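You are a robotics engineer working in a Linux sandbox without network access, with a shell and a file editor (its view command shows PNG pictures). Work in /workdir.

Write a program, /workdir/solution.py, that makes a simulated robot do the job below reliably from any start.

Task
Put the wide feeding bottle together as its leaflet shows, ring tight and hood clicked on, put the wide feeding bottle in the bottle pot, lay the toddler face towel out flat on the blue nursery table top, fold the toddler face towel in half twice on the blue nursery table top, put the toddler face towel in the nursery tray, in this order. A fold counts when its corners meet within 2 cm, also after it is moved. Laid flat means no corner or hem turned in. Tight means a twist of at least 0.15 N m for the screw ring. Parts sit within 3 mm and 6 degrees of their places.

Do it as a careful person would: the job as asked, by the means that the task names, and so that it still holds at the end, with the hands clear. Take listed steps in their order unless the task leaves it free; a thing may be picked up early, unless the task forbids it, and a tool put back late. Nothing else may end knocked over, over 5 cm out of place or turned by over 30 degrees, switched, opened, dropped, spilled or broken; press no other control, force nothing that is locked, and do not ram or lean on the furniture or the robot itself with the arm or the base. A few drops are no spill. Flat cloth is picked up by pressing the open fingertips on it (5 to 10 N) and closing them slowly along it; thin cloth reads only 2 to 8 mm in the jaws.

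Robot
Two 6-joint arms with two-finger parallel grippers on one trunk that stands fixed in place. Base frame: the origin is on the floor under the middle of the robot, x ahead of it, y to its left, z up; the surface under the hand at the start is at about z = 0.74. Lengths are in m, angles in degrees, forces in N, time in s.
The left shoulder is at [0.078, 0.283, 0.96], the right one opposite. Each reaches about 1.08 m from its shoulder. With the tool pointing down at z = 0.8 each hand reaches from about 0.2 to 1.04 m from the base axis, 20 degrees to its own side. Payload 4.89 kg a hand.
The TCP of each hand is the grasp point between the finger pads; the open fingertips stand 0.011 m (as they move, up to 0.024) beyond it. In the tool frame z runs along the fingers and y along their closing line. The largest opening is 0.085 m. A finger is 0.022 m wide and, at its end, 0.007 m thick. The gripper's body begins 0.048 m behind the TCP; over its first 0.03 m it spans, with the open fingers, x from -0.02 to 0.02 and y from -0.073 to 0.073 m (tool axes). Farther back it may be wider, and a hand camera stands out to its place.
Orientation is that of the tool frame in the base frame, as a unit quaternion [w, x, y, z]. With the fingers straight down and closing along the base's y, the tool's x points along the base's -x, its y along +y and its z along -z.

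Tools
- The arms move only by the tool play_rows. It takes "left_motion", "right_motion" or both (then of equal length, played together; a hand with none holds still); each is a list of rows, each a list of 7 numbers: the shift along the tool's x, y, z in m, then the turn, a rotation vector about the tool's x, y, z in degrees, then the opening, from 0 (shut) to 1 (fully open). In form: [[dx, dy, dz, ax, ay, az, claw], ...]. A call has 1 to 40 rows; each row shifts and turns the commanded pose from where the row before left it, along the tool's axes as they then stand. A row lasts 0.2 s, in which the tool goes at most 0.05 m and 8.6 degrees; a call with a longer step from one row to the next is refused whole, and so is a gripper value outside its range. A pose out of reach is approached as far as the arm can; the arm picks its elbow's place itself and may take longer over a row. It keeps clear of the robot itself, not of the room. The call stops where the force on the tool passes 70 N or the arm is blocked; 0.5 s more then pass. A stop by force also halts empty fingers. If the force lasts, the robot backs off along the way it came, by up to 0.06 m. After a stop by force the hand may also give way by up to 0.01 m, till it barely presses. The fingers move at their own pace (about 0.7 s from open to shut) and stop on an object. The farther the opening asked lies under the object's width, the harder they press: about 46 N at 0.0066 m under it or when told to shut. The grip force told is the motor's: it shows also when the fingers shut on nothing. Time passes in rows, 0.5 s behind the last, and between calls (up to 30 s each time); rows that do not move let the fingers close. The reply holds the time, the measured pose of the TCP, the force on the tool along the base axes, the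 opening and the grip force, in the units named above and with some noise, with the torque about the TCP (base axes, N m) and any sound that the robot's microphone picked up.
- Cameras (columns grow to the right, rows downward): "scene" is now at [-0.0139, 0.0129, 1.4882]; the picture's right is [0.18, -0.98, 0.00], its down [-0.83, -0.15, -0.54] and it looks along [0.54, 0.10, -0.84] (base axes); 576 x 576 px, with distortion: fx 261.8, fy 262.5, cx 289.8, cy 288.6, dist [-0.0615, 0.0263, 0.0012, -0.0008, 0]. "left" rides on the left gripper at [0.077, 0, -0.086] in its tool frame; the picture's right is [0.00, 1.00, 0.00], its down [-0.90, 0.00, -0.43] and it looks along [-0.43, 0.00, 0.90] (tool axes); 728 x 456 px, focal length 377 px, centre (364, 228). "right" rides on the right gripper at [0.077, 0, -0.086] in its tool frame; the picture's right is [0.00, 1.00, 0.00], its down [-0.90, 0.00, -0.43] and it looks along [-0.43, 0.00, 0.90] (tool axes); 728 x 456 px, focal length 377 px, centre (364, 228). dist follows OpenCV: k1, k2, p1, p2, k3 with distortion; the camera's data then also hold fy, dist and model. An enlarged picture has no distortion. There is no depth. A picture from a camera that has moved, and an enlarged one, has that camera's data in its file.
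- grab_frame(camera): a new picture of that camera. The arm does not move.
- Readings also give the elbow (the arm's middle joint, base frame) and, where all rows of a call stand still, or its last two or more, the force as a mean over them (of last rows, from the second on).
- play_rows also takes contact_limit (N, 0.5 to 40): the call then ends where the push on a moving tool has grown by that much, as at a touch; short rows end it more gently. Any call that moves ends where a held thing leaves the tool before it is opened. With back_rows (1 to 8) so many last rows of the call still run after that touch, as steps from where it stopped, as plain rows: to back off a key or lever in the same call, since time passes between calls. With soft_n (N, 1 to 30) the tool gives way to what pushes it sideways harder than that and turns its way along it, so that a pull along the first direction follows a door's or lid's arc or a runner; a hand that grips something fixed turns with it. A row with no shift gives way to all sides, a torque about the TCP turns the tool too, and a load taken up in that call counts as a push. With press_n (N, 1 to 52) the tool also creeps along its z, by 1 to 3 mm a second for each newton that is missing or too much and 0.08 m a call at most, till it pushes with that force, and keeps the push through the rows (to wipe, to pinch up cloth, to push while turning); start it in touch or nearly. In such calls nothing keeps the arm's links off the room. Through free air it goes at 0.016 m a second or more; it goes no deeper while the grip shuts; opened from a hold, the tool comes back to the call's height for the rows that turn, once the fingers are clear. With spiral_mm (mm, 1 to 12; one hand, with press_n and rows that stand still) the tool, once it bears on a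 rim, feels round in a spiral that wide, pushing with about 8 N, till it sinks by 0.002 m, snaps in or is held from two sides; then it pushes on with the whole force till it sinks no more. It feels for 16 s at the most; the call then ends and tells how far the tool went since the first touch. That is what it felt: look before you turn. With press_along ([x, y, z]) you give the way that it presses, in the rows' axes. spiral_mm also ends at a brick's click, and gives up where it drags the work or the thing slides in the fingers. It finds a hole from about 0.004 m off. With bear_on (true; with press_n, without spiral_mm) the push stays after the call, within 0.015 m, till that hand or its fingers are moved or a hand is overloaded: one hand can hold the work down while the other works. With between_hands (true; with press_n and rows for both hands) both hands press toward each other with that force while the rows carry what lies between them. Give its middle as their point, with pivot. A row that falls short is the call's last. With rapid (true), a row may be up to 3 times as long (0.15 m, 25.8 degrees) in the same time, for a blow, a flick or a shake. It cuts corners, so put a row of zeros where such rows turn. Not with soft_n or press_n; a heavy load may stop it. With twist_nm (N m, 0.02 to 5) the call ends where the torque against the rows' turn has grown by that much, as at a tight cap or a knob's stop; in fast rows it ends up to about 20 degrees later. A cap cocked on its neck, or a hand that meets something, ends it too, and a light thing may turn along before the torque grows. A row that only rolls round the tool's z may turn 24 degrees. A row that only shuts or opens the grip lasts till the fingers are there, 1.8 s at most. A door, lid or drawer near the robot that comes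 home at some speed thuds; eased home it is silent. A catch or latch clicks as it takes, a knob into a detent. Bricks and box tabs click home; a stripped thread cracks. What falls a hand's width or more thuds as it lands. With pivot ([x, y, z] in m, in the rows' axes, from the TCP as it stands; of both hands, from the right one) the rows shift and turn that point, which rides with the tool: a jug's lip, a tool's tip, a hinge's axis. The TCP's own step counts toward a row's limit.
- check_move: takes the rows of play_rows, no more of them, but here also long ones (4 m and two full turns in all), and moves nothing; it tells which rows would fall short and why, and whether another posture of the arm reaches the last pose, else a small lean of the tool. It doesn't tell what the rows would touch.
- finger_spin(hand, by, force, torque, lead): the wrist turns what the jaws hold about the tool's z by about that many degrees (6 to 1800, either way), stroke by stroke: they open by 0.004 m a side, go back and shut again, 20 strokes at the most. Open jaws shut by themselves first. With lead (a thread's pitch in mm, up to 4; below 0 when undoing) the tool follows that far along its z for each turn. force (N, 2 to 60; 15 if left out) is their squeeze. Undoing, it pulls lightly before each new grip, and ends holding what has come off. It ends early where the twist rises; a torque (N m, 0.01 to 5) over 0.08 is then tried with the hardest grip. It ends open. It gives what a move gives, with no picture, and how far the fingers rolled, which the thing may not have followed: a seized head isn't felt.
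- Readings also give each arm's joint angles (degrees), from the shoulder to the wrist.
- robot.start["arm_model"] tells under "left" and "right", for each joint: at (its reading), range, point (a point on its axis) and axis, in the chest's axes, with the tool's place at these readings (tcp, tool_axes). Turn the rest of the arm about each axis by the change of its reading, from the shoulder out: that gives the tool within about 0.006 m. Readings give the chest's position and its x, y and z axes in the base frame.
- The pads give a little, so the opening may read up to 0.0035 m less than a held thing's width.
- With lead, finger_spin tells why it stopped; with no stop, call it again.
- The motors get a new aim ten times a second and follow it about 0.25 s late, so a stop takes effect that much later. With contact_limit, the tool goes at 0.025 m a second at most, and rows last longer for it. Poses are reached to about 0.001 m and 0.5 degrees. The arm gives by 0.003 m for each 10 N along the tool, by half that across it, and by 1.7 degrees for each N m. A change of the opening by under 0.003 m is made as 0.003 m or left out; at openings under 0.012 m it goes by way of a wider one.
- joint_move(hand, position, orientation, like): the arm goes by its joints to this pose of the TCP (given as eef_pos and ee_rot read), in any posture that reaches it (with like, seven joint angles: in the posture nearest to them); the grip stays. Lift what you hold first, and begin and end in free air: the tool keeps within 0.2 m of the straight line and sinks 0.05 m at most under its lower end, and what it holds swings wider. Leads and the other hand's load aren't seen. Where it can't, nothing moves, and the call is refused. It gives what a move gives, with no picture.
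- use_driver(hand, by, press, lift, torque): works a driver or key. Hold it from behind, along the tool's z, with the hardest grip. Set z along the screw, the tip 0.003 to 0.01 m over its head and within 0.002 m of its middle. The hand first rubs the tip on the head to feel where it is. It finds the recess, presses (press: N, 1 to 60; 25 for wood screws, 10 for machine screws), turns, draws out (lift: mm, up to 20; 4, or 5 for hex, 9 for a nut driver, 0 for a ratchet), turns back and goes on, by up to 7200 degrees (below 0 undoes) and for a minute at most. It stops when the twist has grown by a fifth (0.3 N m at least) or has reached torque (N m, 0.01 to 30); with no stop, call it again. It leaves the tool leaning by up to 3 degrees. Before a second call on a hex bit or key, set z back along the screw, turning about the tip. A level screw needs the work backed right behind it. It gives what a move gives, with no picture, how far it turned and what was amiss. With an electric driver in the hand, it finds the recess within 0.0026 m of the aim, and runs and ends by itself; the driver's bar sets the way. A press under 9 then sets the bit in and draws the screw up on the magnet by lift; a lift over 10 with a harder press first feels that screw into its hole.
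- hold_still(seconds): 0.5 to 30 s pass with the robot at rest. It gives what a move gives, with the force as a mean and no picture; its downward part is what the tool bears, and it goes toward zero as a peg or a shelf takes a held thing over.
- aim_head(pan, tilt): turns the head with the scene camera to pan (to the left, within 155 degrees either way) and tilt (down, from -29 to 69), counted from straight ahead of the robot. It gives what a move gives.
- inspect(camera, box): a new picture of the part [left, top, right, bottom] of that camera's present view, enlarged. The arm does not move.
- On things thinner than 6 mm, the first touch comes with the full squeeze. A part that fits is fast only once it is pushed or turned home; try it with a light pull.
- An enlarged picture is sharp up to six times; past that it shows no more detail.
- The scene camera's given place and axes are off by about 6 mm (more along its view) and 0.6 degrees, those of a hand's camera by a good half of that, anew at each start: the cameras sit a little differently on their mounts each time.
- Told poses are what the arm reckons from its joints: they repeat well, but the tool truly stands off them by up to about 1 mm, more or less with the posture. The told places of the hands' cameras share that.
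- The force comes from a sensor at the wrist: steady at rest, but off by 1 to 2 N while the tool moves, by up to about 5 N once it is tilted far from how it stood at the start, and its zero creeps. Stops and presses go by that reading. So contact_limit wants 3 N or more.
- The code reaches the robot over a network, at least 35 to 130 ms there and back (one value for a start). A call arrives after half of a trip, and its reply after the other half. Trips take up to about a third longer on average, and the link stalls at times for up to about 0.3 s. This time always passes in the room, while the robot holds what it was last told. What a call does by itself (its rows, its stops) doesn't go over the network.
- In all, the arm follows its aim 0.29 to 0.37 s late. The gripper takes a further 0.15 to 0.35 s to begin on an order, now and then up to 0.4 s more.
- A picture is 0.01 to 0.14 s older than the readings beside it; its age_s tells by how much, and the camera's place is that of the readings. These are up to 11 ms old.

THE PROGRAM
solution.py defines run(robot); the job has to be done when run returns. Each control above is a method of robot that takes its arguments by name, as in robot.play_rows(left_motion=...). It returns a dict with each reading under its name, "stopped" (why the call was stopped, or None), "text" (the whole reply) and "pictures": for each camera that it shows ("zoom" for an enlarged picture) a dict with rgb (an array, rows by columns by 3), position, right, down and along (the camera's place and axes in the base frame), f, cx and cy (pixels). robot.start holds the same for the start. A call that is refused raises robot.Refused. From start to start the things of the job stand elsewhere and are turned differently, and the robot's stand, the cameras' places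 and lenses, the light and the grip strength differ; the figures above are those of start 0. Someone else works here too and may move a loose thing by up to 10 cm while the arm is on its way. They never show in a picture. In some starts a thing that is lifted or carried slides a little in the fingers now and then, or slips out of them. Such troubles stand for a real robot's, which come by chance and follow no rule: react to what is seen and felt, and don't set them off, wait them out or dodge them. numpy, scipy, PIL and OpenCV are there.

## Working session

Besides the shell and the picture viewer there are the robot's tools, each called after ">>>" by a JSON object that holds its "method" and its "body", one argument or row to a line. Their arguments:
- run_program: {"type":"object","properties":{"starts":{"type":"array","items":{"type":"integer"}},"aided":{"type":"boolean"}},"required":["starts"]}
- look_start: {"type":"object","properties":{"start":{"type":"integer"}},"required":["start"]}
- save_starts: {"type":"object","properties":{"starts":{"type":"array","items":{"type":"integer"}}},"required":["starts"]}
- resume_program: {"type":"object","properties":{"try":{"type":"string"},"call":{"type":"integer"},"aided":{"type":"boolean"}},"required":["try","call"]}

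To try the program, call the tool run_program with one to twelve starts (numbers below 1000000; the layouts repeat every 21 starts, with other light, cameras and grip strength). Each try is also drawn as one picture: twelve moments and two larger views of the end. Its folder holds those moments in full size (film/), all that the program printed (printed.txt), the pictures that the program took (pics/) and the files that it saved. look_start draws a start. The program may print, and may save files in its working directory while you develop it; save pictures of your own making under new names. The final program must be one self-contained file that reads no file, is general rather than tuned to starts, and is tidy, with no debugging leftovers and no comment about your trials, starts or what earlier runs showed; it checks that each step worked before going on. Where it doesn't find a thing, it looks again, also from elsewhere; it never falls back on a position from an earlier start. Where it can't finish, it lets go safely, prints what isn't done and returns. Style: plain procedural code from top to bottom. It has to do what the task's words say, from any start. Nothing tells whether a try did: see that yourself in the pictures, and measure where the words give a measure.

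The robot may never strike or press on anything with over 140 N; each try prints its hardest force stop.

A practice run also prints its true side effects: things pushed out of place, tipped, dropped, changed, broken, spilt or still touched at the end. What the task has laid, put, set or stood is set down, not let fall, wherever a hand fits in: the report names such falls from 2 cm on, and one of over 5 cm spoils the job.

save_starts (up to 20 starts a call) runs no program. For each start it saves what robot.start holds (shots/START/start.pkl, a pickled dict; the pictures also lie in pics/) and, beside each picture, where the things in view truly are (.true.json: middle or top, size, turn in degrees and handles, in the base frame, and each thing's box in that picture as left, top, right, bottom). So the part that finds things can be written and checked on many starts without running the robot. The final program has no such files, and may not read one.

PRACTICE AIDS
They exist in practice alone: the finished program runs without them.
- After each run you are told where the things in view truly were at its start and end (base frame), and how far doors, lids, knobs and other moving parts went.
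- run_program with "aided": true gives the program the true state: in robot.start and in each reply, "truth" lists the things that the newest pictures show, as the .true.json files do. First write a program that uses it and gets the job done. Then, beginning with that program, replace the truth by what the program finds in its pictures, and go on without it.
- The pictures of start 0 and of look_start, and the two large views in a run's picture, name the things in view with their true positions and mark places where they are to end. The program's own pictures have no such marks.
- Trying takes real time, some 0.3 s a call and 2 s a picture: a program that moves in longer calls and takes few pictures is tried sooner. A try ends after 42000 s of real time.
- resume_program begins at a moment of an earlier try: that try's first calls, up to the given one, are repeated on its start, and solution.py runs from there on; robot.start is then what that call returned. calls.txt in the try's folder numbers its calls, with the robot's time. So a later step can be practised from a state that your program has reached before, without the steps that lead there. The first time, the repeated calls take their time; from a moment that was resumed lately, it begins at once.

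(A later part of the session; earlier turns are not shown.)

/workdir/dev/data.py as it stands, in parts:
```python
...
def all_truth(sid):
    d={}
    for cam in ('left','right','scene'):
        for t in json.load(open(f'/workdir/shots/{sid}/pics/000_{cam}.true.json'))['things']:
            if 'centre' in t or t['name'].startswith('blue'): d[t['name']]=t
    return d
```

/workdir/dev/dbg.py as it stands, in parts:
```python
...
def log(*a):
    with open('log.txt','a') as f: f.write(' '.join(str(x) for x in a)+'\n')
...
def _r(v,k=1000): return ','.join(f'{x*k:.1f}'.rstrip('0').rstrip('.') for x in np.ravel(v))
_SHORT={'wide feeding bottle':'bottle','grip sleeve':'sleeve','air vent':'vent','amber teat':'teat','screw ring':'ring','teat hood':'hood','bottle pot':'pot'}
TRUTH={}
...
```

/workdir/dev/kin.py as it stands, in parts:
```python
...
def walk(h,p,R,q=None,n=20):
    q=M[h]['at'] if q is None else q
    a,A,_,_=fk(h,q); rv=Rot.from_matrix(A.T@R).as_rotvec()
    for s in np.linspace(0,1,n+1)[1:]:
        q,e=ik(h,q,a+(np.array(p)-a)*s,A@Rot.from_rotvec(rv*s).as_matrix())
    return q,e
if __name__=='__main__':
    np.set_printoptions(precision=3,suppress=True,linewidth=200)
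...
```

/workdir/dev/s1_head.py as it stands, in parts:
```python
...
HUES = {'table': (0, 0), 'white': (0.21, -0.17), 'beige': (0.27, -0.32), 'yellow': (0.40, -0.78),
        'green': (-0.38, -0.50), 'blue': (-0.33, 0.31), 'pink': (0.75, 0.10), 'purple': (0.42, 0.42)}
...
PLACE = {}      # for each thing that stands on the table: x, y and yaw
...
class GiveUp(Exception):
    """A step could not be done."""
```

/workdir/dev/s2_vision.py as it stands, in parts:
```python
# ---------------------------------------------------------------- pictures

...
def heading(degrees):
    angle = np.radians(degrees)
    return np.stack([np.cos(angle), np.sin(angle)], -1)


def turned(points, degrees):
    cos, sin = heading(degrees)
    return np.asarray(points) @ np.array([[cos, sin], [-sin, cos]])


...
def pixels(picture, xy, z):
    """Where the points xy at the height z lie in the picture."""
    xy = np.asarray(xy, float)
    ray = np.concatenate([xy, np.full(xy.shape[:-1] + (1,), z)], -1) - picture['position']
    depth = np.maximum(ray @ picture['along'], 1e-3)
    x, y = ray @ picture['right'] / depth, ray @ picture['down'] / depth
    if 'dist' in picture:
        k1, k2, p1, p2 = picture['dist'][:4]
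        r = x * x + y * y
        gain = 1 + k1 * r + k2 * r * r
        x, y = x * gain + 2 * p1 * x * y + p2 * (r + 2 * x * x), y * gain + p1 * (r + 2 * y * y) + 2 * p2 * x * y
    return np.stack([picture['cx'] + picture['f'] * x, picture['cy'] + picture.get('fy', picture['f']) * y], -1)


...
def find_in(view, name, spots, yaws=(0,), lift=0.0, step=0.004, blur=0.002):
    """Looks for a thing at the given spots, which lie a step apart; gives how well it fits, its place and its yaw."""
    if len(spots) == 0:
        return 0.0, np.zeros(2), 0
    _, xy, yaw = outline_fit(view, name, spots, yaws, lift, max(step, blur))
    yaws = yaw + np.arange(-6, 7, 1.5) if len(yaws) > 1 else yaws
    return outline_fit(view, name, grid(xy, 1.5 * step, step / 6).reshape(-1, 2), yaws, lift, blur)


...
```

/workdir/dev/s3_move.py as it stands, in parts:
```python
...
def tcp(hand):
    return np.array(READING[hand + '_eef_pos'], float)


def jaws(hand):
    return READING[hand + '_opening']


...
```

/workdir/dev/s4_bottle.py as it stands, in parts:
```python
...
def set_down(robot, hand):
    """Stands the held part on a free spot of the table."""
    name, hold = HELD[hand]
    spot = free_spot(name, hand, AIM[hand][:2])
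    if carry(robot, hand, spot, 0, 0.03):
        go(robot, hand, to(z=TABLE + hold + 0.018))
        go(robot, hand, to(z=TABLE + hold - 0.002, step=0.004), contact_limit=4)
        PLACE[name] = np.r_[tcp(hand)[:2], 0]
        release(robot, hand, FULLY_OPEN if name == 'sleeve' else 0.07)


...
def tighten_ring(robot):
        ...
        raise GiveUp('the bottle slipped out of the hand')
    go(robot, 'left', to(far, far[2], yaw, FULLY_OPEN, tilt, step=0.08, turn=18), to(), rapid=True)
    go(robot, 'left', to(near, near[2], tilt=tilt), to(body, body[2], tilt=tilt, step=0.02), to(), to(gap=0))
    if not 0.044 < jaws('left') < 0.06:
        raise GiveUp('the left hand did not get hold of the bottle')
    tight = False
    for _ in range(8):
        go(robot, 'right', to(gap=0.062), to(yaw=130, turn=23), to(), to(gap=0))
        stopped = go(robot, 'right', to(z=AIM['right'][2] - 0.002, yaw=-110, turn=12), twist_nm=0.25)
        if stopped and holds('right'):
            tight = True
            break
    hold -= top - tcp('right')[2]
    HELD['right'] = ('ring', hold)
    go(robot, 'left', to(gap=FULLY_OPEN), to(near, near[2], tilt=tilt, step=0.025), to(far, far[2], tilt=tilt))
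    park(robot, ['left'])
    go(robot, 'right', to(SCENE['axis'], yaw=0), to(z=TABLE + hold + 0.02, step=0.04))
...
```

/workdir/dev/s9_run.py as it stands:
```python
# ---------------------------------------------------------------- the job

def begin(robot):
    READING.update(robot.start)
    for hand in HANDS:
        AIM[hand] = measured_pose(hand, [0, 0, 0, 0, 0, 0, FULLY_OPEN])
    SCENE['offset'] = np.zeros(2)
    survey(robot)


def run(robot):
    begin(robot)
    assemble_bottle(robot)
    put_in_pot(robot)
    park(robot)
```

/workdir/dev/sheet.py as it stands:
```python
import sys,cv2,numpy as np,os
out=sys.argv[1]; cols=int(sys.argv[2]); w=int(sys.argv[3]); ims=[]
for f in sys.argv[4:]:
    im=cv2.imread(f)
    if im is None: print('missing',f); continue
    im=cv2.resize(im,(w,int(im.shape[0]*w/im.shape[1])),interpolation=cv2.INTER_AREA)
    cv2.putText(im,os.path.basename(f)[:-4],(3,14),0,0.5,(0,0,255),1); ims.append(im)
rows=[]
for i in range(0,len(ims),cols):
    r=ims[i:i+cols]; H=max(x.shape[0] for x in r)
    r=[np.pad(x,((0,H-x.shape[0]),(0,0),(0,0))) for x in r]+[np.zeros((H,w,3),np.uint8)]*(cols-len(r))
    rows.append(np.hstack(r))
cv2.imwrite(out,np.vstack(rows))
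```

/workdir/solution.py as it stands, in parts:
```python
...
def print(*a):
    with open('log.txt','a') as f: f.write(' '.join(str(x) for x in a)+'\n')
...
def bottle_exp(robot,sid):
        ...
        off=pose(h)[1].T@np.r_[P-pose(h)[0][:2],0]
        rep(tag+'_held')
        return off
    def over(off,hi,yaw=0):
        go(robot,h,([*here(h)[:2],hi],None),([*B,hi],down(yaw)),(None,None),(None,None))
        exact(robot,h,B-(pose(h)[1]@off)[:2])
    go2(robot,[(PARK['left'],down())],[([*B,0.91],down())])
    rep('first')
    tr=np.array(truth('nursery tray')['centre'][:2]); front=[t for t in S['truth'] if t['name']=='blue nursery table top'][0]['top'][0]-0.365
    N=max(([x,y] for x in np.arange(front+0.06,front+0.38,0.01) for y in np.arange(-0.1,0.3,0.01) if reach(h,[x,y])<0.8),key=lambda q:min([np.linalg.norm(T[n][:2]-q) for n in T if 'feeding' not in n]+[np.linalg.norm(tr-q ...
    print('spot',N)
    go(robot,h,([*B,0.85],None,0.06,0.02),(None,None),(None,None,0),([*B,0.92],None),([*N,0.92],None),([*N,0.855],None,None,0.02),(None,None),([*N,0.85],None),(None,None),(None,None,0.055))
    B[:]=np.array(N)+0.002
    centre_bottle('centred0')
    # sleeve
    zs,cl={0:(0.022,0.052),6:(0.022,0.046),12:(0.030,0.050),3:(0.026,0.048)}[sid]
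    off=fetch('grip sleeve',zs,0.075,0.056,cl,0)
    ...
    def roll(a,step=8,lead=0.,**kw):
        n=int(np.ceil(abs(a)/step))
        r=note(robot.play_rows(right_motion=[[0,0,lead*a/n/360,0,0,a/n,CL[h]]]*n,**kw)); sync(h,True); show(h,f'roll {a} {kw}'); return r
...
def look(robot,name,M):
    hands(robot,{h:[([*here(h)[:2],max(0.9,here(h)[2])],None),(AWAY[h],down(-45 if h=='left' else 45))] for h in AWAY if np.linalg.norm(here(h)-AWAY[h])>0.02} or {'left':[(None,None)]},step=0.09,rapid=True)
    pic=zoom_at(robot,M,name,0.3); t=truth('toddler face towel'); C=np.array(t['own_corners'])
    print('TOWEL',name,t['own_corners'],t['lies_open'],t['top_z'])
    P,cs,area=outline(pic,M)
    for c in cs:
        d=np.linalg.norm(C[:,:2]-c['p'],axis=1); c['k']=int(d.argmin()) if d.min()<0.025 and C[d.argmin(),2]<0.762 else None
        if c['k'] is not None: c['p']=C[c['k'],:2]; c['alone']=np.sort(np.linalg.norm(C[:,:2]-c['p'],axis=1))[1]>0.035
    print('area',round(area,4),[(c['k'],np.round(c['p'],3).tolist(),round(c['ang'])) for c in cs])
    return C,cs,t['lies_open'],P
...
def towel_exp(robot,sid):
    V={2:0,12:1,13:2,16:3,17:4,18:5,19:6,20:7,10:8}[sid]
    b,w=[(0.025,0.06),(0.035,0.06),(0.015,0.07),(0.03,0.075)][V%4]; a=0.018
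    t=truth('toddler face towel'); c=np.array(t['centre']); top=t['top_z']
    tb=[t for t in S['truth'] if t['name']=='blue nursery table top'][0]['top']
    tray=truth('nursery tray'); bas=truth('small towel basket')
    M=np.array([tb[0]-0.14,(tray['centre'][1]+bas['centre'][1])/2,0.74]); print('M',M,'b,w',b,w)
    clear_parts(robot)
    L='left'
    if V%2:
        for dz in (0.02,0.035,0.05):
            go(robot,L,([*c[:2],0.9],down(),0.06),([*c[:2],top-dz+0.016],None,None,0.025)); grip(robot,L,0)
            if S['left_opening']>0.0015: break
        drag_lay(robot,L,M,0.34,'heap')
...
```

```bash
cd /workdir && cat > dev/mock.py <<'E'
"""crude stand-in for the robot (kinematics, flat-colour pictures, toy grips), to catch crashes and bad rows before a real try"""
import sys,pickle,json,copy,os,importlib.util,numpy as np,cv2
from scipy.spatial.transform import Rotation as Rot
sys.path.insert(0,'/workdir/dev'); import kin,data
class Refused(Exception): pass
N=dict(bottle='wide feeding bottle',sleeve='grip sleeve',vent='air vent',teat='amber teat',ring='screw ring',hood='teat hood',pot='bottle pot')
READS=dict(bottle=.036,sleeve=.027,vent=.0352,teat=.017,ring=.049,hood=.049); SEAT=dict(sleeve=.011,vent=.0925,teat=.11,ring=.1,hood=.107)
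def col(m,h): a,b=m.HUES[h]; k=1.3 if h in('white','beige','yellow') else 1; return (105*np.exp(a)*k*0.8,128*k*0.8,140*np.exp(b)*k*0.8)
class Mock:
    Refused=Refused
    def __init__(s,sid,m):
        s.m=m; s.prof=copy.deepcopy(m.ROUND); s.start=pickle.load(open(f'/workdir/shots/{sid}/start.pkl','rb')); s.t=0; s.n=0; s.sid=sid
        s.T=data.all_truth(sid); s.th={k:np.r_[s.T[v]['centre'][:2],0.] for k,v in N.items()}; s.on=[]; s.held={}; s.tw=0
        s.front=s.T['blue nursery table top']['top']
        s.leaf=s.T.get('bottle leaflet') or dict(centre=[s.front[0]+0.2,s.front[1]],yaw=-90)
        s.P={h:np.array(s.start[h+'_eef_pos']) for h in('left','right')}
        s.R={h:Rot.from_quat(np.roll(s.start[h+'_ee_rot'],-1)).as_matrix() for h in s.P}; s.o={h:0.085 for h in s.P}
        s.q={h:np.array(s.start[h+'_joint angles']) for h in s.P}
        c=np.array(s.T['toddler face towel']['centre'][:2]); s.towel=c+np.array([[-.07,-.07],[.07,-.07],[.07,.07],[-.07,.07]])
    def rep(s,**k):
        d={a:b for a,b in s.start.items() if a!='pictures'}; d['pictures']={}; d['time']=s.t; d['text']='time: 0'; s.n+=1
        for h in s.P:
            d[h+'_eef_pos']=s.P[h].tolist(); d[h+'_ee_rot']=np.roll(Rot.from_matrix(s.R[h]).as_quat(),1).tolist(); d[h+'_opening']=s.o[h]; d[h+'_joint angles']=s.q[h].tolist()
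        d.update(k); return d
    def grip(s,h,w):
        if h in s.held:
            k,_=s.held[h]
            if w<=s.o[h]+0.002: return
            del s.held[h]
            if k in SEAT and k not in s.on:
                if np.linalg.norm(s.th[k][:2]-s.th['bottle'][:2])<0.005: s.on.append(k)
                else: s.th[k][2]=0
        s.o[h]=w
        for k in ['hood','ring','bottle','sleeve','vent','teat']:
            if k in s.on and k in('sleeve','vent','teat'): continue
            p=s.th[k]
            if np.linalg.norm(p[:2]-s.P[h][:2])<0.012 and w<READS[k] and 0<s.P[h][2]-.74-p[2]<s.prof[k][-1][0]+0.02 and s.R[h][2,2]<-0.9:
                s.held[h]=(k,s.P[h][2]-.74-p[2]); s.o[h]=READS[k]; return
        if s.R[h][2,2]>-0.5 and w<0.05: s.o[h]=0.05
        elif w<0.004 and s.P[h][2]<0.83 or w<0.004 and s.cloth.get(h): s.o[h]=0.005; s.cloth[h]=True
        else: s.cloth[h]=False
    cloth={}
    def play_rows(s,left_motion=None,right_motion=None,rapid=False,**k):
        if left_motion and right_motion: assert len(left_motion)==len(right_motion)
        stop=None; text=''; json.dumps([left_motion,right_motion,k]); assert not(rapid and k.get('press_n'))
        for h,m in(('left',left_motion),('right',right_motion)):
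            if not m: continue
            assert 1<=len(m)<=40; worst=0
            for r in m:
                r=np.array(r); f=3 if rapid else 1
                assert np.linalg.norm(r[:3])<=0.05*f and 0<=r[6]<=1,r
                assert np.linalg.norm(r[3:6])<=(24 if np.abs(r[[0,1,3,4]]).max()<1e-6 and abs(r[2])<3e-4 and not rapid else 8.6*f),r
                s.P[h]=s.P[h]+s.R[h]@r[:3]; s.R[h]=s.R[h]@Rot.from_rotvec(r[3:6],degrees=True).as_matrix(); s.grip(h,r[6]*0.085)
                s.q[h],e=kin.ik(h,s.q[h],s.P[h],s.R[h]); worst=max(worst,e)
                if 'contact_limit' in k: s.t+=max(0,np.linalg.norm(r[:3])/0.025-0.2)
                if h in s.held:
                    n,hold=s.held[h]; base=SEAT[n] if n in s.on or n in SEAT and np.linalg.norm(s.P[h][:2]-s.th['bottle'][:2])<0.005 else 0
                    if 'contact_limit' in k and s.P[h][2]<.74+hold+base: s.P[h][2]=.74+hold+base; stop="touch; the commanded pose now lies on the row's line"
                    s.th[n]=np.r_[s.P[h][:2],s.P[h][2]-.74-hold]
                    if k.get('press_n') and n in('ring','hood') and n not in s.on and base: s.on.append(n); text='heard: snap'*(n=='hood')
                    if n in s.on: s.th['bottle']=s.th[n]-[0,0,SEAT[n]]
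                for n in s.on: s.th[n]=s.th['bottle']+[0,0,SEAT[n]]
                if stop: break
            if k.get('press_n'):
                if h not in s.held: s.P[h][2]=0.766
                s.P[h][2]-=0.00044*k['press_n']*0
                s.sink={**getattr(s,'sink',{}),h:0.00044*k['press_n']}
            if worst>0.002:
                s.q[h]=kin.walk(h,s.P[h],s.R[h])[0]; sys.stderr.write(f'{s.sid}: call {s.n} {h} out of reach {worst:.3f} {s.P[h].round(3)} {s.q[h].round()}\n')
        if 'twist_nm' in k:
            s.tw+=1; stop='torque; the commanded pose is now the measured one' if s.tw>2 else None
        s.t+=0.2*len(left_motion or right_motion)+0.7
        r=s.rep(stopped=stop,text=text)
        for h,d in getattr(s,'sink',{}).items(): s.P[h][2]-=d
        s.sink={}
        return r
    def draw(s,p,size):
        m=s.m; im=np.zeros((*size,3),np.uint8); im[:]=col(m,'beige'); a=np.linspace(0,6.283,40)
        def fill(pts,h,hull=True):
            u=np.vstack([m.pixels(p,xy,.74+z) for xy,z in pts]); u=np.round(np.clip(u,-2e4,2e4)*8).astype(np.int32); cv2.fillPoly(im,[cv2.convexHull(u) if hull else u],col(m,h),8,3)
        box=np.array([[-1,-1],[1,-1],[1,1],[-1,1]]); fine=np.vstack([np.linspace(box[i],box[(i+1)%4],20) for i in range(4)])
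        if 'dist' in p or p['f']>400: fill([(s.front[:2]+fine*[.365,.67],0)],'table',False)
        else: im[:]=col(m,'table')
        y=s.leaf['yaw']+90; foot=s.leaf['centre'][:2]-0.0965*m.heading(y)
        for z0,z1 in((0,.06),(.06,.12)): fill([(foot+m.turned([[z/2,-.21],[z/2,.21]],y),z) for z in(z0,z1)],'white')
        for n,h,k in(('nursery tray','white','tray'),('small towel basket','green','basket')):
            t=s.T[n]; fill([(t['centre'][:2]+m.turned(box*t['size'][:2]/2,t['yaw']),z) for z in(0,t['size'][2])],h)
        fill([(s.towel,0.003)],'yellow',False)
        for n in sorted(s.th,key=lambda n:(s.th[n][2]>0,s.th[n][2]-1e-3*np.linalg.norm(s.th[n][:2]-p['position'][:2]))):
            C=[(s.th[n][:2]+r*np.c_[np.cos(a),np.sin(a)],h+s.th[n][2]) for h,r in s.prof[n]]
            for A,B in zip(C,C[1:]): fill([A,B],dict(bottle='beige',sleeve='green',vent='blue',teat='yellow',ring='pink',hood='white',pot='purple')[n])
        return dict(p,rgb=im)
    def cam(s,c):
        p=dict(s.start['pictures'][c])
        if c!='scene': R=s.R[c]; p.update(position=s.P[c]+R@[.077,0,-.086],right=R[:,1],down=R@[-.9028,0,-.43],along=R@[-.43,0,.9028])
        return p
    def grab_frame(s,camera): s.t+=.1; p=s.cam(camera); return dict(pictures={camera:s.draw(p,p['rgb'].shape[:2])})
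    def inspect(s,camera,box):
        json.dumps(box); p=s.cam(camera); p.pop('dist',0); p.pop('fy',0); k=576/(box[2]-box[0]); assert 0<=box[0]<box[2]<=728 and 0<=box[1]<box[3]<=576,box
        p.update(f=p['f']*k,cx=(p['cx']-box[0])*k,cy=(p['cy']-box[1])*k); return dict(pictures={'zoom':s.draw(p,(576,576))})
    def hold_still(s,seconds): s.t+=seconds+0.5; return s.rep()
if __name__=='__main__':
    for sid in sys.argv[1:]:
        os.system(f'rm -rf /tmp/mock/{sid}'); os.makedirs(f'/tmp/mock/{sid}'); os.chdir(f'/tmp/mock/{sid}')
        sp=importlib.util.spec_from_file_location('sol','/workdir/solution.py'); m=importlib.util.module_from_spec(sp); sp.loader.exec_module(m)
        r=Mock(int(sid),m); m.run(r); print(sid,'done',r.n,'calls',round(r.t),'s',r.on,flush=True)
E
dev/mk.sh dev/s1_head.py dev/s2_vision.py dev/s3_move.py dev/s4_bottle.py dev/s9_run.py dev/dbg.py && time python3 dev/mock.py 0 && cut -c1-170 /tmp/mock/0/log.txt | sed 's/ F([^)]*)//g' | head -70
```

```text
0 done 93 calls 204 s ['sleeve', 'vent', 'teat', 'ring', 'hood']
#1 2s park:337<survey<begin L(450,520,1060) o85.0 R(450,-520,1060) o85.0  
#2 PIC 002_s_begin
#3 PIC 003_s_survey_begin
    survey leaflet(754,170) tray(594,-212) basket(528,512) bottle(594,-27) sleeve(659,97) vent(541,263) teat(474,199) ring(519,110) hood(421,-31) pot(368,-137)
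#4 4s travel:346<close_on<stand_bottle_clear R(593.5,-27.5,945) o60.0  
#5 PIC 005_r_glance_close_on
    glance bottle True bottle(594,-27) sleeve(658,96) vent(541,263) teat(474,199) ring(519,110) hood(421,-31) pot(367,-137)
#6 5s close_on:540<stand_bottle_clear R(593.5,-27,870) o60.0  
#7 7s close_on:541<stand_bottle_clear R(593.5,-27,850) o60.0 T(0,0,0) {'contact_limit': 6} 
#8 PIC 008_r_close_on_stand_bottle_clear
    find_near bottle 0.78 d(-0.5,0)
#9 8s close_on:553<stand_bottle_clear R(593.5,-27,850) o36.0  
#10 10s carry:503<set_down<stand_bottle_clear R(800,-140,897) o36.0  
#11 11s set_down:516<stand_bottle_clear R(800,-140,868) o36.0  
#12 13s set_down:517<stand_bottle_clear R(800,-140,850) o36.0 T(0,0,0) {'contact_limit': 4} touch
#13 15s release:492<set_down<stand_bottle_clear R(800,-140,925) o70.0  
#14 16s travel:346<close_on<fetch R(800,-140,945) o60.0  
#15 PIC 015_r_glance_close_on
    glance bottle True sleeve(658,96) vent(541,263) teat(474,199) ring(519,110) hood(421,-31) pot(367,-137) bottle(800,-140)
#16 18s close_on:540<fetch<centre_bottle R(800,-140.5,870) o60.0  
#17 19s close_on:541<fetch<centre_bottle R(800,-140.5,850) o60.0 T(0,0,0) {'contact_limit': 6} 
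#18 PIC 018_r_close_on_fetch
    find_near bottle 0.95 d(0,0.5)
#19 20s close_on:548<fetch<centre_bottle R(800,-140.5,850) o36.0  
#20 23s close_on:550<fetch<centre_bottle R(800,-140.5,850) o36.0  
#21 24s release:492<centre_bottle<stand_bottle_clear R(800,-140.5,925) o60.0  
#22 26s travel:346<close_on<fetch R(658,96.2,925) o78.0  
#23 PIC 023_r_glance_close_on
    glance sleeve True sleeve(658,96) vent(541,263) teat(475,199) ring(519,111) hood(421,-31) pot(367,-137) bottle(800,-140)
#24 28s close_on:540<fetch<bring_over_bottle R(658,96.2,825) o78.0  
#25 31s close_on:541<fetch<bring_over_bottle R(658,96.2,764) o78.0 T(0,0,0) {'contact_limit': 6} 
#26 PIC 026_r_close_on_fetch
    find_near sleeve 0.98 d(0,0)
#27 32s close_on:548<fetch<bring_over_bottle R(658,96.2,764) o54.0  
#28 34s close_on:550<fetch<bring_over_bottle R(658,96.2,764) o27.0  
#29 37s carry:503<bring_over_bottle<mount_sleeve R(800,-140.5,881) o27.0  
#30 PIC 030_r_bring_over_bottle_mount_sleeve
    find_near bottle 0.45 d(-1,0.5)
#31 38s mount_sleeve:660 R(800,-140.5,872) o27.0  
#32 41s mount_sleeve:661 R(800,-140.5,810) o57.0  
#33 42s release:492<mount_sleeve R(800,-140.5,925) o70.0  
#34 PIC 034_r_seen_on_bottle_mount_sleeve
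    find_near sleeve 0.97 d(0,0)
#35 44s travel:346<close_on<fetch R(800,-140.5,945) o60.0  
#36 PIC 036_r_glance_close_on
    glance bottle True vent(541,263) teat(475,199) ring(519,111) hood(421,-31) pot(367,-137) bottle(800,-141)
#37 46s close_on:540<fetch<centre_bottle R(800,-141,870) o60.0  
#38 47s close_on:541<fetch<centre_bottle R(800,-141,850) o60.0 T(0,0,0) {'contact_limit': 6} 
#39 PIC 039_r_close_on_fetch
    find_near bottle 0.96 d(0,0.5)
#40 48s close_on:548<fetch<centre_bottle R(800,-141,850) o36.0  
#41 50s close_on:550<fetch<centre_bottle R(800,-141,850) o36.0  
#42 52s release:492<centre_bottle R(800,-141,925) o60.0  
#43 54s travel:346<close_on<fetch R(541.3,263.3,925) o56.0  
#44 PIC 044_r_glance_close_on
    glance vent True vent(541,263) teat(475,199) ring(519,111) hood(421,-31) pot(367,-137) bottle(800,-141)
#45 56s close_on:540<fetch<bring_over_bottle R(540.8,263.3,825) o56.0  
#46 59s close_on:541<fetch<bring_over_bottle R(540.8,263.3,772) o56.0 T(0,0,0) {'contact_limit': 6} 
#47 PIC 047_r_close_on_fetch
    find_near vent 0.98 d(0,0)
#48 60s close_on:548<fetch<bring_over_bottle R(540.8,263.3,772) o35.2  
#49 62s close_on:550<fetch<bring_over_bottle R(540.8,263.3,772) o35.2  
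#50 66s carry:503<bring_over_bottle<mount_on_neck R(800,-141,889) o35.2  
#51 PIC 051_r_bring_over_bottle_mount_on_neck
    find_near bottle 0.55 d(0,0.5)
#52 67s lower_to_seat:617<mount_on_neck R(800,-141,882.5) o35.2  
#53 70s lower_to_seat:622<mount_on_neck R(800,-141,864.5) o35.2 T(0,0,0) {'contact_limit': 4} touch
#54 71s release:492<mount_on_neck R(800,-141,925) o55.0  
#55 PIC 055_r_seen_on_bottle_mount_on_neck
    find_near vent 0.96 d(0,0)
real	0m5.235s
user	0m5.333s
sys	0m0.152s
```

```bash
cd /workdir && python3 - <<'E'
s=open('dev/s4_bottle.py').read()
s=s.replace("""    if len(spots) == 0:
        raise GiveUp('no part""","""    if 'leaflet' in PLACE:
        spots = spots[(PLACE['leaflet'][:2] - spots) @ heading(PLACE['leaflet'][2]) > 0.07]
    if len(spots) == 0:
        raise GiveUp('no part""")
open('dev/s4_bottle.py','w').write(s)
E
dev/mk.sh dev/s1_head.py dev/s2_vision.py dev/s3_move.py dev/s4_bottle.py dev/s9_run.py dev/dbg.py && (python3 dev/mock.py $(seq 0 10) > /tmp/m1 2>&1 & python3 dev/mock.py $(seq 11 20) > /tmp/m2 2>&1; wait); cat /tmp/m1 /tmp/m2 | cut -c1-150 | sed "s/\['sleeve', 'vent', 'teat', 'ring', 'hood'\]/all/"
```

```text
0 done 93 calls 204 s all
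1 done 103 calls 216 s all
2 done 103 calls 220 s all
3 done 93 calls 207 s all
4 done 111 calls 237 s all
5 done 103 calls 221 s all
6 done 93 calls 199 s all
7 done 101 calls 214 s all
8 done 93 calls 199 s all
9 done 93 calls 211 s all
10 done 93 calls 199 s all
11 done 93 calls 202 s all
12 done 93 calls 200 s all
13 done 94 calls 202 s all
14 done 103 calls 220 s all
15 done 103 calls 220 s all
16 done 93 calls 198 s all
17 done 93 calls 210 s all
18 done 113 calls 237 s all
19 done 114 calls 239 s all
20 done 85 calls 187 s all
```

>>> {"method": "run_program", "body": {
  "starts": [0,6,13,3,9,18],
  "aided": true
}}

```text
start 0: the program ran to its end; ended at 452 s after 252 calls; force stops 0; side effects: none; picture: runs/009_start0/film.png
truly, at the start (base frame, m): wide feeding bottle middle [0.593, -0.027, 0.792], turned 84.0 degrees; grip sleeve middle [0.658, 0.096, 0.756], turned 127.0 degrees; air vent middle [0.541, 0.263, 0.75], turned -76.0 degrees; amber teat middle [0.475, 0.199, 0.76], turned 114.0 degrees; screw ring middle [0.519, 0.11, 0.751], turned -159.0 degrees; teat hood middle [0.421, -0.03, 0.766], turned 76.0 degrees; bottle pot top [0.368, -0.138, 0.744], turned -108.0 degrees; toddler face towel middle [0.53, 0.475, 0.767], its own corners [[0.61, 0.503, 0.776], [0.62, 0.433, 0.747], [0.601, 0.451, 0.76], [0.464, 0.573, 0.747]], 26% lying open; blue nursery table top top [0.655, 0.15, 0.74], turned -90.0 degrees; nursery tray top [0.592, -0.212, 0.744], turned -98.0 degrees; nursery tray middle [0.592, -0.212, 0.757], turned -98.0 degrees; bottle pot middle [0.368, -0.138, 0.77], turned -108.0 degrees; bottle leaflet middle [0.854, 0.161, 0.873], turned -97.0 degrees; small towel basket middle [0.531, 0.512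, 0.762], turned -113.0 degrees
truly, at the end (base frame, m): wide feeding bottle middle [0.368, -0.14, 0.796], turned 59.0 degrees; grip sleeve middle [0.367, -0.14, 0.771], turned 99.0 degrees; air vent middle [0.368, -0.139, 0.847], turned -103.0 degrees; amber teat middle [0.368, -0.139, 0.874], turned -3.0 degrees; screw ring middle [0.368, -0.14, 0.849], turned -14.0 degrees; teat hood middle [0.368, -0.14, 0.875], turned 2.0 degrees; bottle pot top [0.368, -0.138, 0.744], turned -108.0 degrees; toddler face towel middle [0.53, 0.475, 0.767], its own corners [[0.61, 0.503, 0.776], [0.62, 0.433, 0.747], [0.601, 0.451, 0.76], [0.464, 0.573, 0.747]], 26% lying open; blue nursery table top top [0.655, 0.15, 0.74], turned -90.0 degrees; nursery tray top [0.592, -0.212, 0.744], turned -98.0 degrees; small towel basket middle [0.531, 0.512, 0.762], turned -113.0 degrees

start 6: the program ran to its end; ended at 178 s after 103 calls; force stops 0; side effects: none; picture: runs/009_start6/film.png
truly, at the start (base frame, m): wide feeding bottle middle [0.609, 0.069, 0.792], turned 103.0 degrees; grip sleeve middle [0.435, 0.153, 0.756], turned -90.0 degrees; air vent middle [0.571, 0.185, 0.75], turned 9.0 degrees; amber teat middle [0.512, -0.062, 0.76], turned -162.0 degrees; screw ring middle [0.354, 0.049, 0.751], turned -8.0 degrees; teat hood middle [0.494, 0.069, 0.766], turned 174.0 degrees; bottle pot top [0.369, -0.248, 0.744], turned -110.0 degrees; toddler face towel middle [0.529, 0.426, 0.767], its own corners [[0.611, 0.455, 0.776], [0.62, 0.383, 0.747], [0.602, 0.406, 0.762], [0.461, 0.524, 0.747]], 26% lying open; blue nursery table top top [0.655, 0.1, 0.74], turned -90.0 degrees; nursery tray top [0.583, -0.267, 0.744], turned -88.0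 degrees; nursery tray middle [0.583, -0.267, 0.757], turned -88.0 degrees; small towel basket middle [0.539, 0.457, 0.762], turned -93.0 degrees; bottle pot middle [0.369, -0.248, 0.77], turned -110.0 degrees; bottle leaflet middle [0.848, 0.052, 0.873], turned -83.0 degrees
truly, at the end (base frame, m): wide feeding bottle middle [0.634, 0.148, 0.768], turned -2.0 degrees; grip sleeve middle [0.637, 0.178, 0.769], turned 169.0 degrees; air vent middle [0.571, 0.185, 0.75], turned 9.0 degrees; amber teat middle [0.512, -0.062, 0.76], turned -162.0 degrees; screw ring middle [0.354, 0.049, 0.751], turned -8.0 degrees; teat hood middle [0.494, 0.069, 0.766], turned 174.0 degrees; bottle pot top [0.369, -0.248, 0.744], turned -110.0 degrees; toddler face towel middle [0.529, 0.426, 0.767], its own corners [[0.611, 0.455, 0.776], [0.62, 0.383, 0.747], [0.602, 0.406, 0.762], [0.461, 0.524, 0.747]], 26% lying open; blue nursery table top top [0.655, 0.1, 0.74], turned -90.0 degrees; nursery tray top [0.583, -0.267, 0.744], turned -88.0 degrees; bottle leaflet middle [0.848, 0.052, 0.873], turned -83.0 degrees; small towel basket middle [0.539, 0.457, 0.762], turned -93.0 degrees; nursery tray middle [0.583, -0.267, 0.757], turned -88.0 degrees
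~^^^^^^^^^^^^^^^^^
  File "solution.py", line 567, in fetch
    hand, place = close_on(robot, name, True)
                  ~~~~~~~~^^^^^^^^^^^^^^^^^^^
  File "solution.py", line 561, in close_on
    raise GiveUp(f'the {name} could not be gripped')
<run_path>.GiveUp: the bottle could not be gripped

start 13: the program ran to its end; ended at 89 s after 58 calls; force stops 0; side effects: none; picture: runs/009_start13/film.png
truly, at the start (base frame, m): wide feeding bottle middle [0.59, 0.302, 0.792], turned -22.0 degrees; grip sleeve middle [0.383, 0.132, 0.756], turned -32.0 degrees; air vent middle [0.571, 0.199, 0.75], turned 162.0 degrees; amber teat middle [0.515, 0.082, 0.76], turned -68.0 degrees; screw ring middle [0.617, 0.083, 0.751], turned 99.0 degrees; teat hood middle [0.283, 0.066, 0.766], turned -74.0 degrees; bottle pot top [0.297, -0.122, 0.744], turned -78.0 degrees; toddler face towel middle [0.48, 0.478, 0.769], its own corners [[0.56, 0.504, 0.776], [0.57, 0.432, 0.748], [0.554, 0.455, 0.77], [0.408, 0.574, 0.747]], 25% lying open; blue nursery table top top [0.605, 0.15, 0.74], turned -90.0 degrees; nursery tray top [0.595, -0.189, 0.744], turned -79.0 degrees; nursery tray middle [0.595, -0.189, 0.757], turned -79.0 degrees; small towel basket middle [0.482, 0.52, 0.762], turned -99.0 degrees; bottle pot middle [0.297, -0.122, 0.77], turned -78.0 degrees; bottle leaflet middle [0.804, 0.209, 0.873], turned -81.0 degrees
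truly, at the end (base frame, m): 
on(robot, name, True)
                  ~~~~~~~~^^^^^^^^^^^^^^^^^^^
  File "solution.py", line 531, in close_on
    search(robot, name)
    ~~~~~~^^^^^^^^^^^^^
  File "solution.py", line 433, in search
    raise GiveUp(f'the {name} is not to be seen')
<run_path>.GiveUp: the bottle is not to be seen

start 3: the program ran to its end; ended at 41 s after 31 calls; force stops 0; side effects: feed bottle was dropped, not set down; picture: runs/009_start3/film.png
truly, at the start (base frame, m): wide feeding bottle middle [0.548, -0.04, 0.792], turned -22.0 degrees; grip sleeve middle [0.379, 0.013, 0.756], turned -171.0 degrees; air vent middle [0.401, 0.107, 0.75], turned 40.0 degrees; amber teat middle [0.636, -0.035, 0.76], turned -139.0 degrees; screw ring middle [0.634, 0.053, 0.751], turned -6.0 degrees; teat hood middle [0.358, -0.114, 0.766], turned -170.0 degrees; bottle pot top [0.35, -0.272, 0.744], turned -108.0 degrees; toddler face towel middle [0.528, 0.325, 0.766], its own corners [[0.611, 0.353, 0.776], [0.62, 0.283, 0.748], [0.602, 0.301, 0.761], [0.463, 0.423, 0.747]], 26% lying open; blue nursery table top top [0.655, 0.0, 0.74], turned -90.0 degrees; nursery tray top [0.56, -0.245, 0.744], turned -87.0 degrees; nursery tray middle [0.56, -0.245, 0.757], turned -87.0 degrees; small towel basket middle [0.551, 0.349, 0.762], turned -91.0 degrees; bottle pot middle [0.35, -0.272, 0.77], turned -108.0 degrees; bottle leaflet middle [0.809, -0.04, 0.873], turned -90.0 degrees
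truly, at the end (base frame, m): wide feeding bottle middle [0.216, -0.04, 0.098], turned 13.0 degrees; grip sleeve middle [0.379, 0.013, 0.756], turned -171.0 degrees; air vent middle [0.401, 0.107, 0.75], turned 40.0 degrees; amber teat middle [0.636, -0.035, 0.76], turned -139.0 degrees; screw ring middle [0.634, 0.053, 0.751], turned -6.0 degrees; teat hood middle [0.358, -0.114, 0.766], turned -170.0 degrees; bottle pot top [0.35, -0.272, 0.744], turned -108.0 degrees; toddler face towel middle [0.528, 0.325, 0.766], its own corners [[0.611, 0.353, 0.776], [0.62, 0.283, 0.748], [0.602, 0.301, 0.761], [0.463, 0.423, 0.747]], 26% lying open; blue nursery table top top [0.655, 0.0, 0.74], turned -90.0 degrees; nursery tray top [0.56, -0.245, 0.744], turned -87.0 degrees; nursery tray middle [0.56, -0.245, 0.757], turned -87.0 degrees; bottle pot middle [0.35, -0.272, 0.77], turned -108.0 degrees; bottle leaflet middle [0.809, -0.04, 0.873], turned -90.0 degrees; small towel basket middle [0.551, 0.349, 0.762], turned -91.0 degrees
on(robot, name, True)
                  ~~~~~~~~^^^^^^^^^^^^^^^^^^^
  File "solution.py", line 531, in close_on
    search(robot, name)
    ~~~~~~^^^^^^^^^^^^^
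  File "solution.py", line 433, in search
    raise GiveUp(f'the {name} is not to be seen')
<run_path>.GiveUp: the bottle is not to be seen

start 9: the program ran to its end; ended at 138 s after 89 calls; force stops 0; side effects: none; picture: runs/009_start9/film.png
truly, at the start (base frame, m): wide feeding bottle middle [0.691, -0.013, 0.792], turned 44.0 degrees; grip sleeve middle [0.457, 0.244, 0.756], turned -104.0 degrees; air vent middle [0.654, 0.157, 0.75], turned -111.0 degrees; amber teat middle [0.397, -0.01, 0.76], turned 16.0 degrees; screw ring middle [0.574, 0.181, 0.751], turned -174.0 degrees; teat hood middle [0.571, -0.018, 0.766], turned 88.0 degrees; bottle pot top [0.427, 0.091, 0.744], turned 123.0 degrees; toddler face towel middle [0.529, 0.474, 0.767], its own corners [[0.611, 0.504, 0.777], [0.617, 0.433, 0.749], [0.603, 0.452, 0.765], [0.46, 0.575, 0.747]], 27% lying open; blue nursery table top top [0.655, 0.15, 0.74], turned -90.0 degrees; nursery tray top [0.538, -0.214, 0.744], turned -74.0 degrees; small towel basket middle [0.554, 0.516, 0.762], turned -71.0 degrees; nursery tray middle [0.538, -0.214, 0.757], turned -74.0 degrees; bottle pot middle [0.427, 0.091, 0.77], turned 123.0 degrees; bottle leaflet middle [0.855, 0.197, 0.873], turned -90.0 degrees
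truly, at the end (base frame, m): wide feeding bottle middle [0.709, -0.355, 0.792], turned 92.0 degrees; grip sleeve middle [0.709, -0.355, 0.767], turned -53.0 degrees; air vent middle [0.654, 0.157, 0.75], turned -111.0 degrees; amber teat middle [0.397, -0.01, 0.76], turned 16.0 degrees; screw ring middle [0.574, 0.181, 0.751], turned -174.0 degrees; teat hood middle [0.571, -0.018, 0.766], turned 88.0 degrees; bottle pot top [0.427, 0.091, 0.744], turned 123.0 degrees; toddler face towel middle [0.529, 0.474, 0.767], its own corners [[0.611, 0.504, 0.777], [0.617, 0.433, 0.749], [0.603, 0.452, 0.765], [0.46, 0.575, 0.747]], 27% lying open; blue nursery table top top [0.655, 0.15, 0.74], turned -90.0 degrees; nursery tray top [0.538, -0.214, 0.744], turned -74.0 degrees; nursery tray middle [0.538, -0.214, 0.757], turned -74.0 degrees; small towel basket middle [0.554, 0.516, 0.762], turned -71.0 degrees
fetch(robot, name)
  File "solution.py", line 567, in fetch
    hand, place = close_on(robot, name, True)
                  ~~~~~~~~^^^^^^^^^^^^^^^^^^^
  File "solution.py", line 561, in close_on
    raise GiveUp(f'the {name} could not be gripped')
<run_path>.GiveUp: the sleeve could not be gripped

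start 18: the program ran to its end; ended at 125 s after 87 calls; force stops 0; side effects: none; picture: runs/009_start18/film.png
truly, at the start (base frame, m): wide feeding bottle middle [0.653, -0.011, 0.792], turned -140.0 degrees; grip sleeve middle [0.595, 0.103, 0.756], turned -91.0 degrees; air vent middle [0.758, 0.177, 0.75], turned 146.0 degrees; amber teat middle [0.614, -0.085, 0.76], turned 1.0 degrees; screw ring middle [0.762, 0.094, 0.751], turned 74.0 degrees; teat hood middle [0.789, 0.006, 0.766], turned -28.0 degrees; bottle pot top [0.635, -0.278, 0.744], turned -120.0 degrees; toddler face towel middle [0.679, 0.373, 0.765], its own corners [[0.764, 0.4, 0.773], [0.771, 0.332, 0.753], [0.757, 0.355, 0.766], [0.605, 0.474, 0.747]], 28% lying open; blue nursery table top top [0.805, 0.05, 0.74], turned -90.0 degrees; nursery tray top [0.826, -0.255, 0.744], turned -91.0 degrees; bottle pot middle [0.635, -0.278, 0.77], turned -120.0 degrees; small towel basket middle [0.674, 0.362, 0.762], turned -105.0 degrees; nursery tray middle [0.826, -0.255, 0.757], turned -91.0 degrees
truly, at the end (base frame, m): wide feeding bottle middle [0.481, -0.161, 0.792], turned -92.0 degrees; grip sleeve middle [0.481, -0.161, 0.767], turned -41.0 degrees; air vent middle [0.758, 0.177, 0.75], turned 146.0 degrees; amber teat middle [0.614, -0.085, 0.76], turned 1.0 degrees; screw ring middle [0.762, 0.094, 0.751], turned 74.0 degrees; teat hood middle [0.789, 0.006, 0.766], turned -28.0 degrees; toddler face towel middle [0.679, 0.373, 0.765], its own corners [[0.764, 0.4, 0.773], [0.771, 0.332, 0.753], [0.757, 0.355, 0.766], [0.605, 0.474, 0.747]], 28% lying open; blue nursery table top top [0.805, 0.05, 0.74], turned -90.0 degrees; nursery tray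 top [0.826, -0.255, 0.744], turned -91.0 degrees; bottle pot middle [0.635, -0.278, 0.77], turned -120.0 degrees; nursery tray middle [0.826, -0.255, 0.757], turned -91.0 degrees; small towel basket middle [0.674, 0.362, 0.762], turned -105.0 degrees
fetch(robot, name)
  File "solution.py", line 567, in fetch
    hand, place = close_on(robot, name, True)
                  ~~~~~~~~^^^^^^^^^^^^^^^^^^^
  File "solution.py", line 561, in close_on
    raise GiveUp(f'the {name} could not be gripped')
<run_path>.GiveUp: the sleeve could not be gripped
```

```bash
cd /workdir
cat > dev/lg.py <<'E'
import sys,re,os
W=int(os.environ.get('W',150))
for f in sys.argv[1:] or ['/dev/stdin']:
  for l in open(f):
    l=l.rstrip()
    if l.startswith('    glance'): l=' '.join(l.split()[:3])+' '+' '.join(w for w in l.split()[3:] if w.startswith(l.split()[1]))
    for a,b in [(r'<\w+',''),(r'PIC \d+_(\w)\w*',r'PIC\1'),(r"\{'contact_limit': (\d+)\}",r'cl\1'),(r"\{'press_n': (\d+)\}",r'pr\1'),(r' \(\w+ hand\)',''),(' +',' ')]+([] if os.environ.get('T') else [(r' T\([^)]*\)',''),(r'F\([^)]*,([-0-9.]*)\)',r'F\1')]): l=re.sub(a,b,l)
    print(l[:W])
E
for s in 3 13; do echo == $s; head -24 runs/009_start$s/log.txt | python3 dev/lg.py; done
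```

```text
== 3
#1 2s park:337 L(449.9,520.2,1059.1) o85.2 F-0.1 R(449.8,-519.4,1059.9) o85.2 F-0.4
#2 PICs bottle(548,-40,792,0) sleeve(379,13,756,0) vent(401,107,750,0) teat(636,-35,760,0) ring(634,53,751,0) hood(358,-114,766,0) towel (611,353,776)
#3 PICs
 survey leaflet(726,-18) tray(572,-238) basket(560,368) bottle(558,-28) sleeve(384,25) vent(406,120) ring(644,68) hood(365,-106) pot(358,-265)
#4 6s travel:346 R(558.2,-28.1,944.3) o60.4 F-0.4
#5 PICr
glance bottle True bottle(552,-43)
#6 9s close_on:542 R(552.2,-42.2,869.8) o60.4 F0.6
#7 10s close_on:543 R(552.1,-42.4,850) o60.0 F0.1 cl6
#8 PICr
 find_near bottle 0.61 d(-2,2)
#9 12s close_on:555 R(552.1,-42.4,850) o35.6 F0.5
#10 15s carry:505 R(219.5,-39.6,913.3) o35.6 F-0.1
#11 16s set_down:518 R(220.3,-39.9,868.1) o35.6 F0
#12 18s set_down:519 R(220.1,-39.7,847.7) o35.6 F-0.4 cl4
#13 20s release:494 R(219.6,-39.6,924.7) o70.4 F0.1 heard: thud
#14 22s travel:346 R(220.1,-39.9,944.9) o60.4 F-0.7
#15 PICr bottle(216,-40,98,0)
glance bottle False bottle(220,-40)
#16 24s park:337 R(449.2,-519.8,1060) o60.4 F-0.4
#17 PICs
#18 PICs
 survey sleeve(379,11) vent(400,106) ring(638,54) hood(359,-119) pot(352,-279) teat(638,-36) leaflet(720,-34) tray(566,-248) basket(554,354)
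#19 28s travel:346 L(599.8,-0.5,989.8) o85.2 F-0.1
== 13
#1 2s park:337 L(449.2,519.9,1059.8) o85.1 F0.4 R(449.6,-519.5,1060.5) o85.1 F-0.4
#2 PICs bottle(590,302,792,0) sleeve(383,132,756,0) vent(571,199,750,0) teat(515,82,760,0) ring(617,83,751,0) hood(283,66,766,0) towel (560,504,776) (
#3 PICs
 survey leaflet(712,196) tray(598,-188) basket(486,524) bottle(594,304) sleeve(385,134) vent(575,201) teat(515,85) ring(618,85) hood(286,67) pot(300,-
#4 6s travel:346 L(594.6,304.8,944.5) o60.5 F0.2
#5 PICl
glance bottle True bottle(588,300)
#6 8s close_on:542 L(587.5,300.7,870.2) o60.5 F-0.1
#7 10s close_on:543 L(587.6,300.7,849.8) o60.5 F0.9 cl6
#8 PICl
 find_near bottle 0.53 d(1,-0.5)
#9 12s close_on:555 L(587.6,300.6,849.9) o35.6 F0.7
#10 15s carry:505 L(419.8,289.9,906.7) o35.6 F-1
#11 16s set_down:518 L(419.9,289.9,868) o35.6 F0.4
#12 18s set_down:519 L(419.7,290.2,849.6) o35.6 F0.8 cl4 row 5: touch
#13 20s release:494 L(419.6,290.1,925.4) o70.4 F-0.2
#14 22s park:337 L(449.4,520.3,1060) o70.4 F-0.1
#15 25s travel:346 R(419.4,290.5,947.1) o60.5 F-0.1
#16 PICr bottle(422,290,792,0)
glance bottle True bottle(420,284)
#17 26s close_on:542 R(420.5,284.6,872) o60.5 F-0.6
#18 28s close_on:543 R(420.3,284.6,851.3) o60.5 F0.4 cl6
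#19 PICr pot(297,-122,770,0)
 find_near bottle 0.58 d(-2,2.5)
```

```bash
cd /workdir && echo == 9; sed -n 30,66p runs/009_start9/log.txt | python3 dev/lg.py; echo == 6; sed -n 32,75p runs/009_start6/log.txt | python3 dev/lg.py
```

```text
== 9
#24 40s close_on:542 R(457.1,247.8,824.3) o78.8 F0.8
#25 43s close_on:543 R(457.5,247.8,764) o78.8 F0.4 cl6
#26 PICr
 find_near sleeve 0.83 d(-2.5,-1.5)
#27 45s close_on:550 R(457.5,247.9,764.2) o54.0 F1.7
#28 49s close_on:552 R(457.2,248,764.7) o27.2 F3.9
#29 54s carry:505 R(698.3,-370.7,882.1) o27.2 F0.3
#30 PICr sleeve(698,-371,873,0)
 find_near bottle 0.60 d(-0.5,1.5)
#31 56s mount_sleeve:662 R(698.3,-370.6,872.5) o27.2 F0.7
#32 59s mount_sleeve:663 R(701.7,-373.6,831.7) o81.6 F40.7
#33 62s release:494 R(698.4,-370.5,925.1) o69.6 F-0.3
#34 PICr bottle(700,-355,792,0) sleeve(700,-359,824,14)
 find_near sleeve 0.08 d(13,3)
#35 PICr
glance sleeve False 
#36 66s mount_sleeve:670 R(698.6,-369.9,885.2) o53.6 F0.7
#37 68s mount_sleeve:671 R(699,-370.2,858.9) o53.6 F0.1 cl8 row 8: touch
#38 70s release:494 R(698.8,-370.1,925.7) o70.8 F-0.1
#39 PICr bottle(698,-355,792,0)
 find_near sleeve 0.03 d(-10.5,-9.5)
#40 PICr
glance sleeve False 
#41 74s mount_sleeve:670 R(698.4,-370,885.8) o53.6 F1
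#42 76s mount_sleeve:671 R(698.6,-369.6,865.8) o53.6 F2.5 cl8 row 7: touch
#43 78s release:494 R(698.3,-370.1,924.3) o69.6 F-0.1
#44 PICr
 find_near sleeve 0.07 d(13.5,4)
#45 PICr
glance sleeve False 
#46 80s mount_sleeve:670 R(698.2,-369.7,884.9) o53.6 F0
#47 82s mount_sleeve:671 R(698.5,-369.6,864.3) o53.6 F-0.1 cl8 row 7: touch
#48 84s release:494 R(698.6,-370.1,925.8) o69.6 F0.2
#49 PICr bottle(705,-355,792,0) sleeve(704,-359,824,14)
 find_near sleeve 0.04 d(5.5,2)
#50 87s travel:346 R(699.7,-353.2,945.3) o59.6 F0.1
#51 PICr
== 6
#26 PICr
 find_near sleeve 0.49 d(-4.5,-2)
#27 39s close_on:550 R(434.3,155.1,763.5) o54.0 F1.1
#28 43s close_on:552 R(434.3,155.2,764.2) o28.0 F2.9
#29 47s carry:505 R(660.5,60.8,881.4) o27.6 F-0.9
#30 PICr sleeve(661,60,873,0)
 find_near bottle 0.47 d(0.5,1)
#31 48s line_up:323 R(658.9,61.8,881.6) o27.6 F0
#32 49s line_up:323 R(660.3,61,881.3) o27.6 F-0.2
#33 50s mount_sleeve:662 R(660.7,61.3,872.1) o27.6 F0.2
#34 53s mount_sleeve:663 R(660,61.7,810) o65.2 F3.6
#35 55s release:494 R(660.1,60.9,925.2) o70.0 F-0.8
#36 PICr bottle(654,57,792,0) sleeve(654,61,824,15)
 find_near sleeve 0.32 d(5.5,-7)
#37 PICr
glance sleeve False 
#38 59s mount_sleeve:670 R(659.7,61,885.4) o54.0 F0.4
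#39 61s mount_sleeve:671 R(660.6,61.3,858.7) o54.0 F1.6 cl8 row 8: touch
#40 62s release:494 R(660.7,61.1,925) o70.0 F-0.6
#41 PICr bottle(658,59,792,0) sleeve(656,62,824,14)
 find_near sleeve 0.29 d(0.5,13)
#42 PICr
glance sleeve False 
#43 66s mount_sleeve:670 R(660.2,61.3,885.1) o54.0 F1
#44 68s mount_sleeve:671 R(660.7,61.7,855.7) o54.0 F2.3 cl8 row 9: touch
#45 70s release:494 R(660.8,61.7,924.6) o70.0 F-1.3
#46 PICr
 find_near sleeve 0.29 d(9,-5)
#47 PICr
glance sleeve False 
#48 72s mount_sleeve:670 R(659.9,61.4,885.3) o54.0 F0.8
#49 75s mount_sleeve:671 R(660.3,61.4,853.2) o54.4 F2.5 cl8 row 9: touch
#50 77s release:494 R(660.4,61,924.1) o70.4 F-0.8
#51 PICr
 find_near sleeve 0.33 d(7.5,5)
#52 78s travel:346 R(655.9,60.4,944.1) o60.4 F0.1
#53 PICr
glance bottle True bottle(656,59)
#54 80s close_on:542 R(656.2,59.2,869.2) o60.4 F0.2
#55 81s close_on:543 R(656.7,59.5,851.2) o60.8 F5 cl6
#56 PICr
 find_near bottle 0.56 d(-2,-1.5)
#57 82s line_up:323 R(656.5,59.6,850.8) o60.8 F6.6
#58 83s line_up:323 R(656.3,59.7,850.5) o61.2 F7.2
```

```bash
cd /workdir && for s in 0 13 18; do echo == $s; grep -A3 "mount_sleeve:663" runs/009_start$s/log.txt | python3 dev/lg.py; done; cd runs && python3 ../dev/sheet.py /tmp/a.png 3 600 009_start9/030*.jpg 009_start9/034*.jpg 009_start9/044*.jpg 009_start6/030*.jpg 009_start6/036*.jpg 009_start6/056*.jpg
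```

```text
== 0
#34 58s mount_sleeve:663 R(337.4,110,810.3) o57.2 F1
#35 60s release:494 R(337.8,109.6,924.9) o70.0 F-0.3
#36 PICr sleeve(339,110,767,0)
 find_near sleeve 0.47 d(1,0)
== 13
#35 61s mount_sleeve:663 R(422,286,833.7) o66.4 F42.3
#36 68s release:494 R(422.7,286.8,837.4) o74.3 F4
#37 PICr bottle(430,293,795,8) sleeve(379,240,756,180)
 find_near sleeve 0.00 d(4.5,4.5)
== 18
#32 52s mount_sleeve:663 R(481.4,-158.3,830.2) o81.6 F48.5
#33 56s release:494 R(478.6,-161.4,924.8) o70.3 F-0.1
#34 PICr bottle(482,-164,792,0) sleeve(482,-161,823,13)
 find_near sleeve 0.18 d(13.5,-8.5)
```

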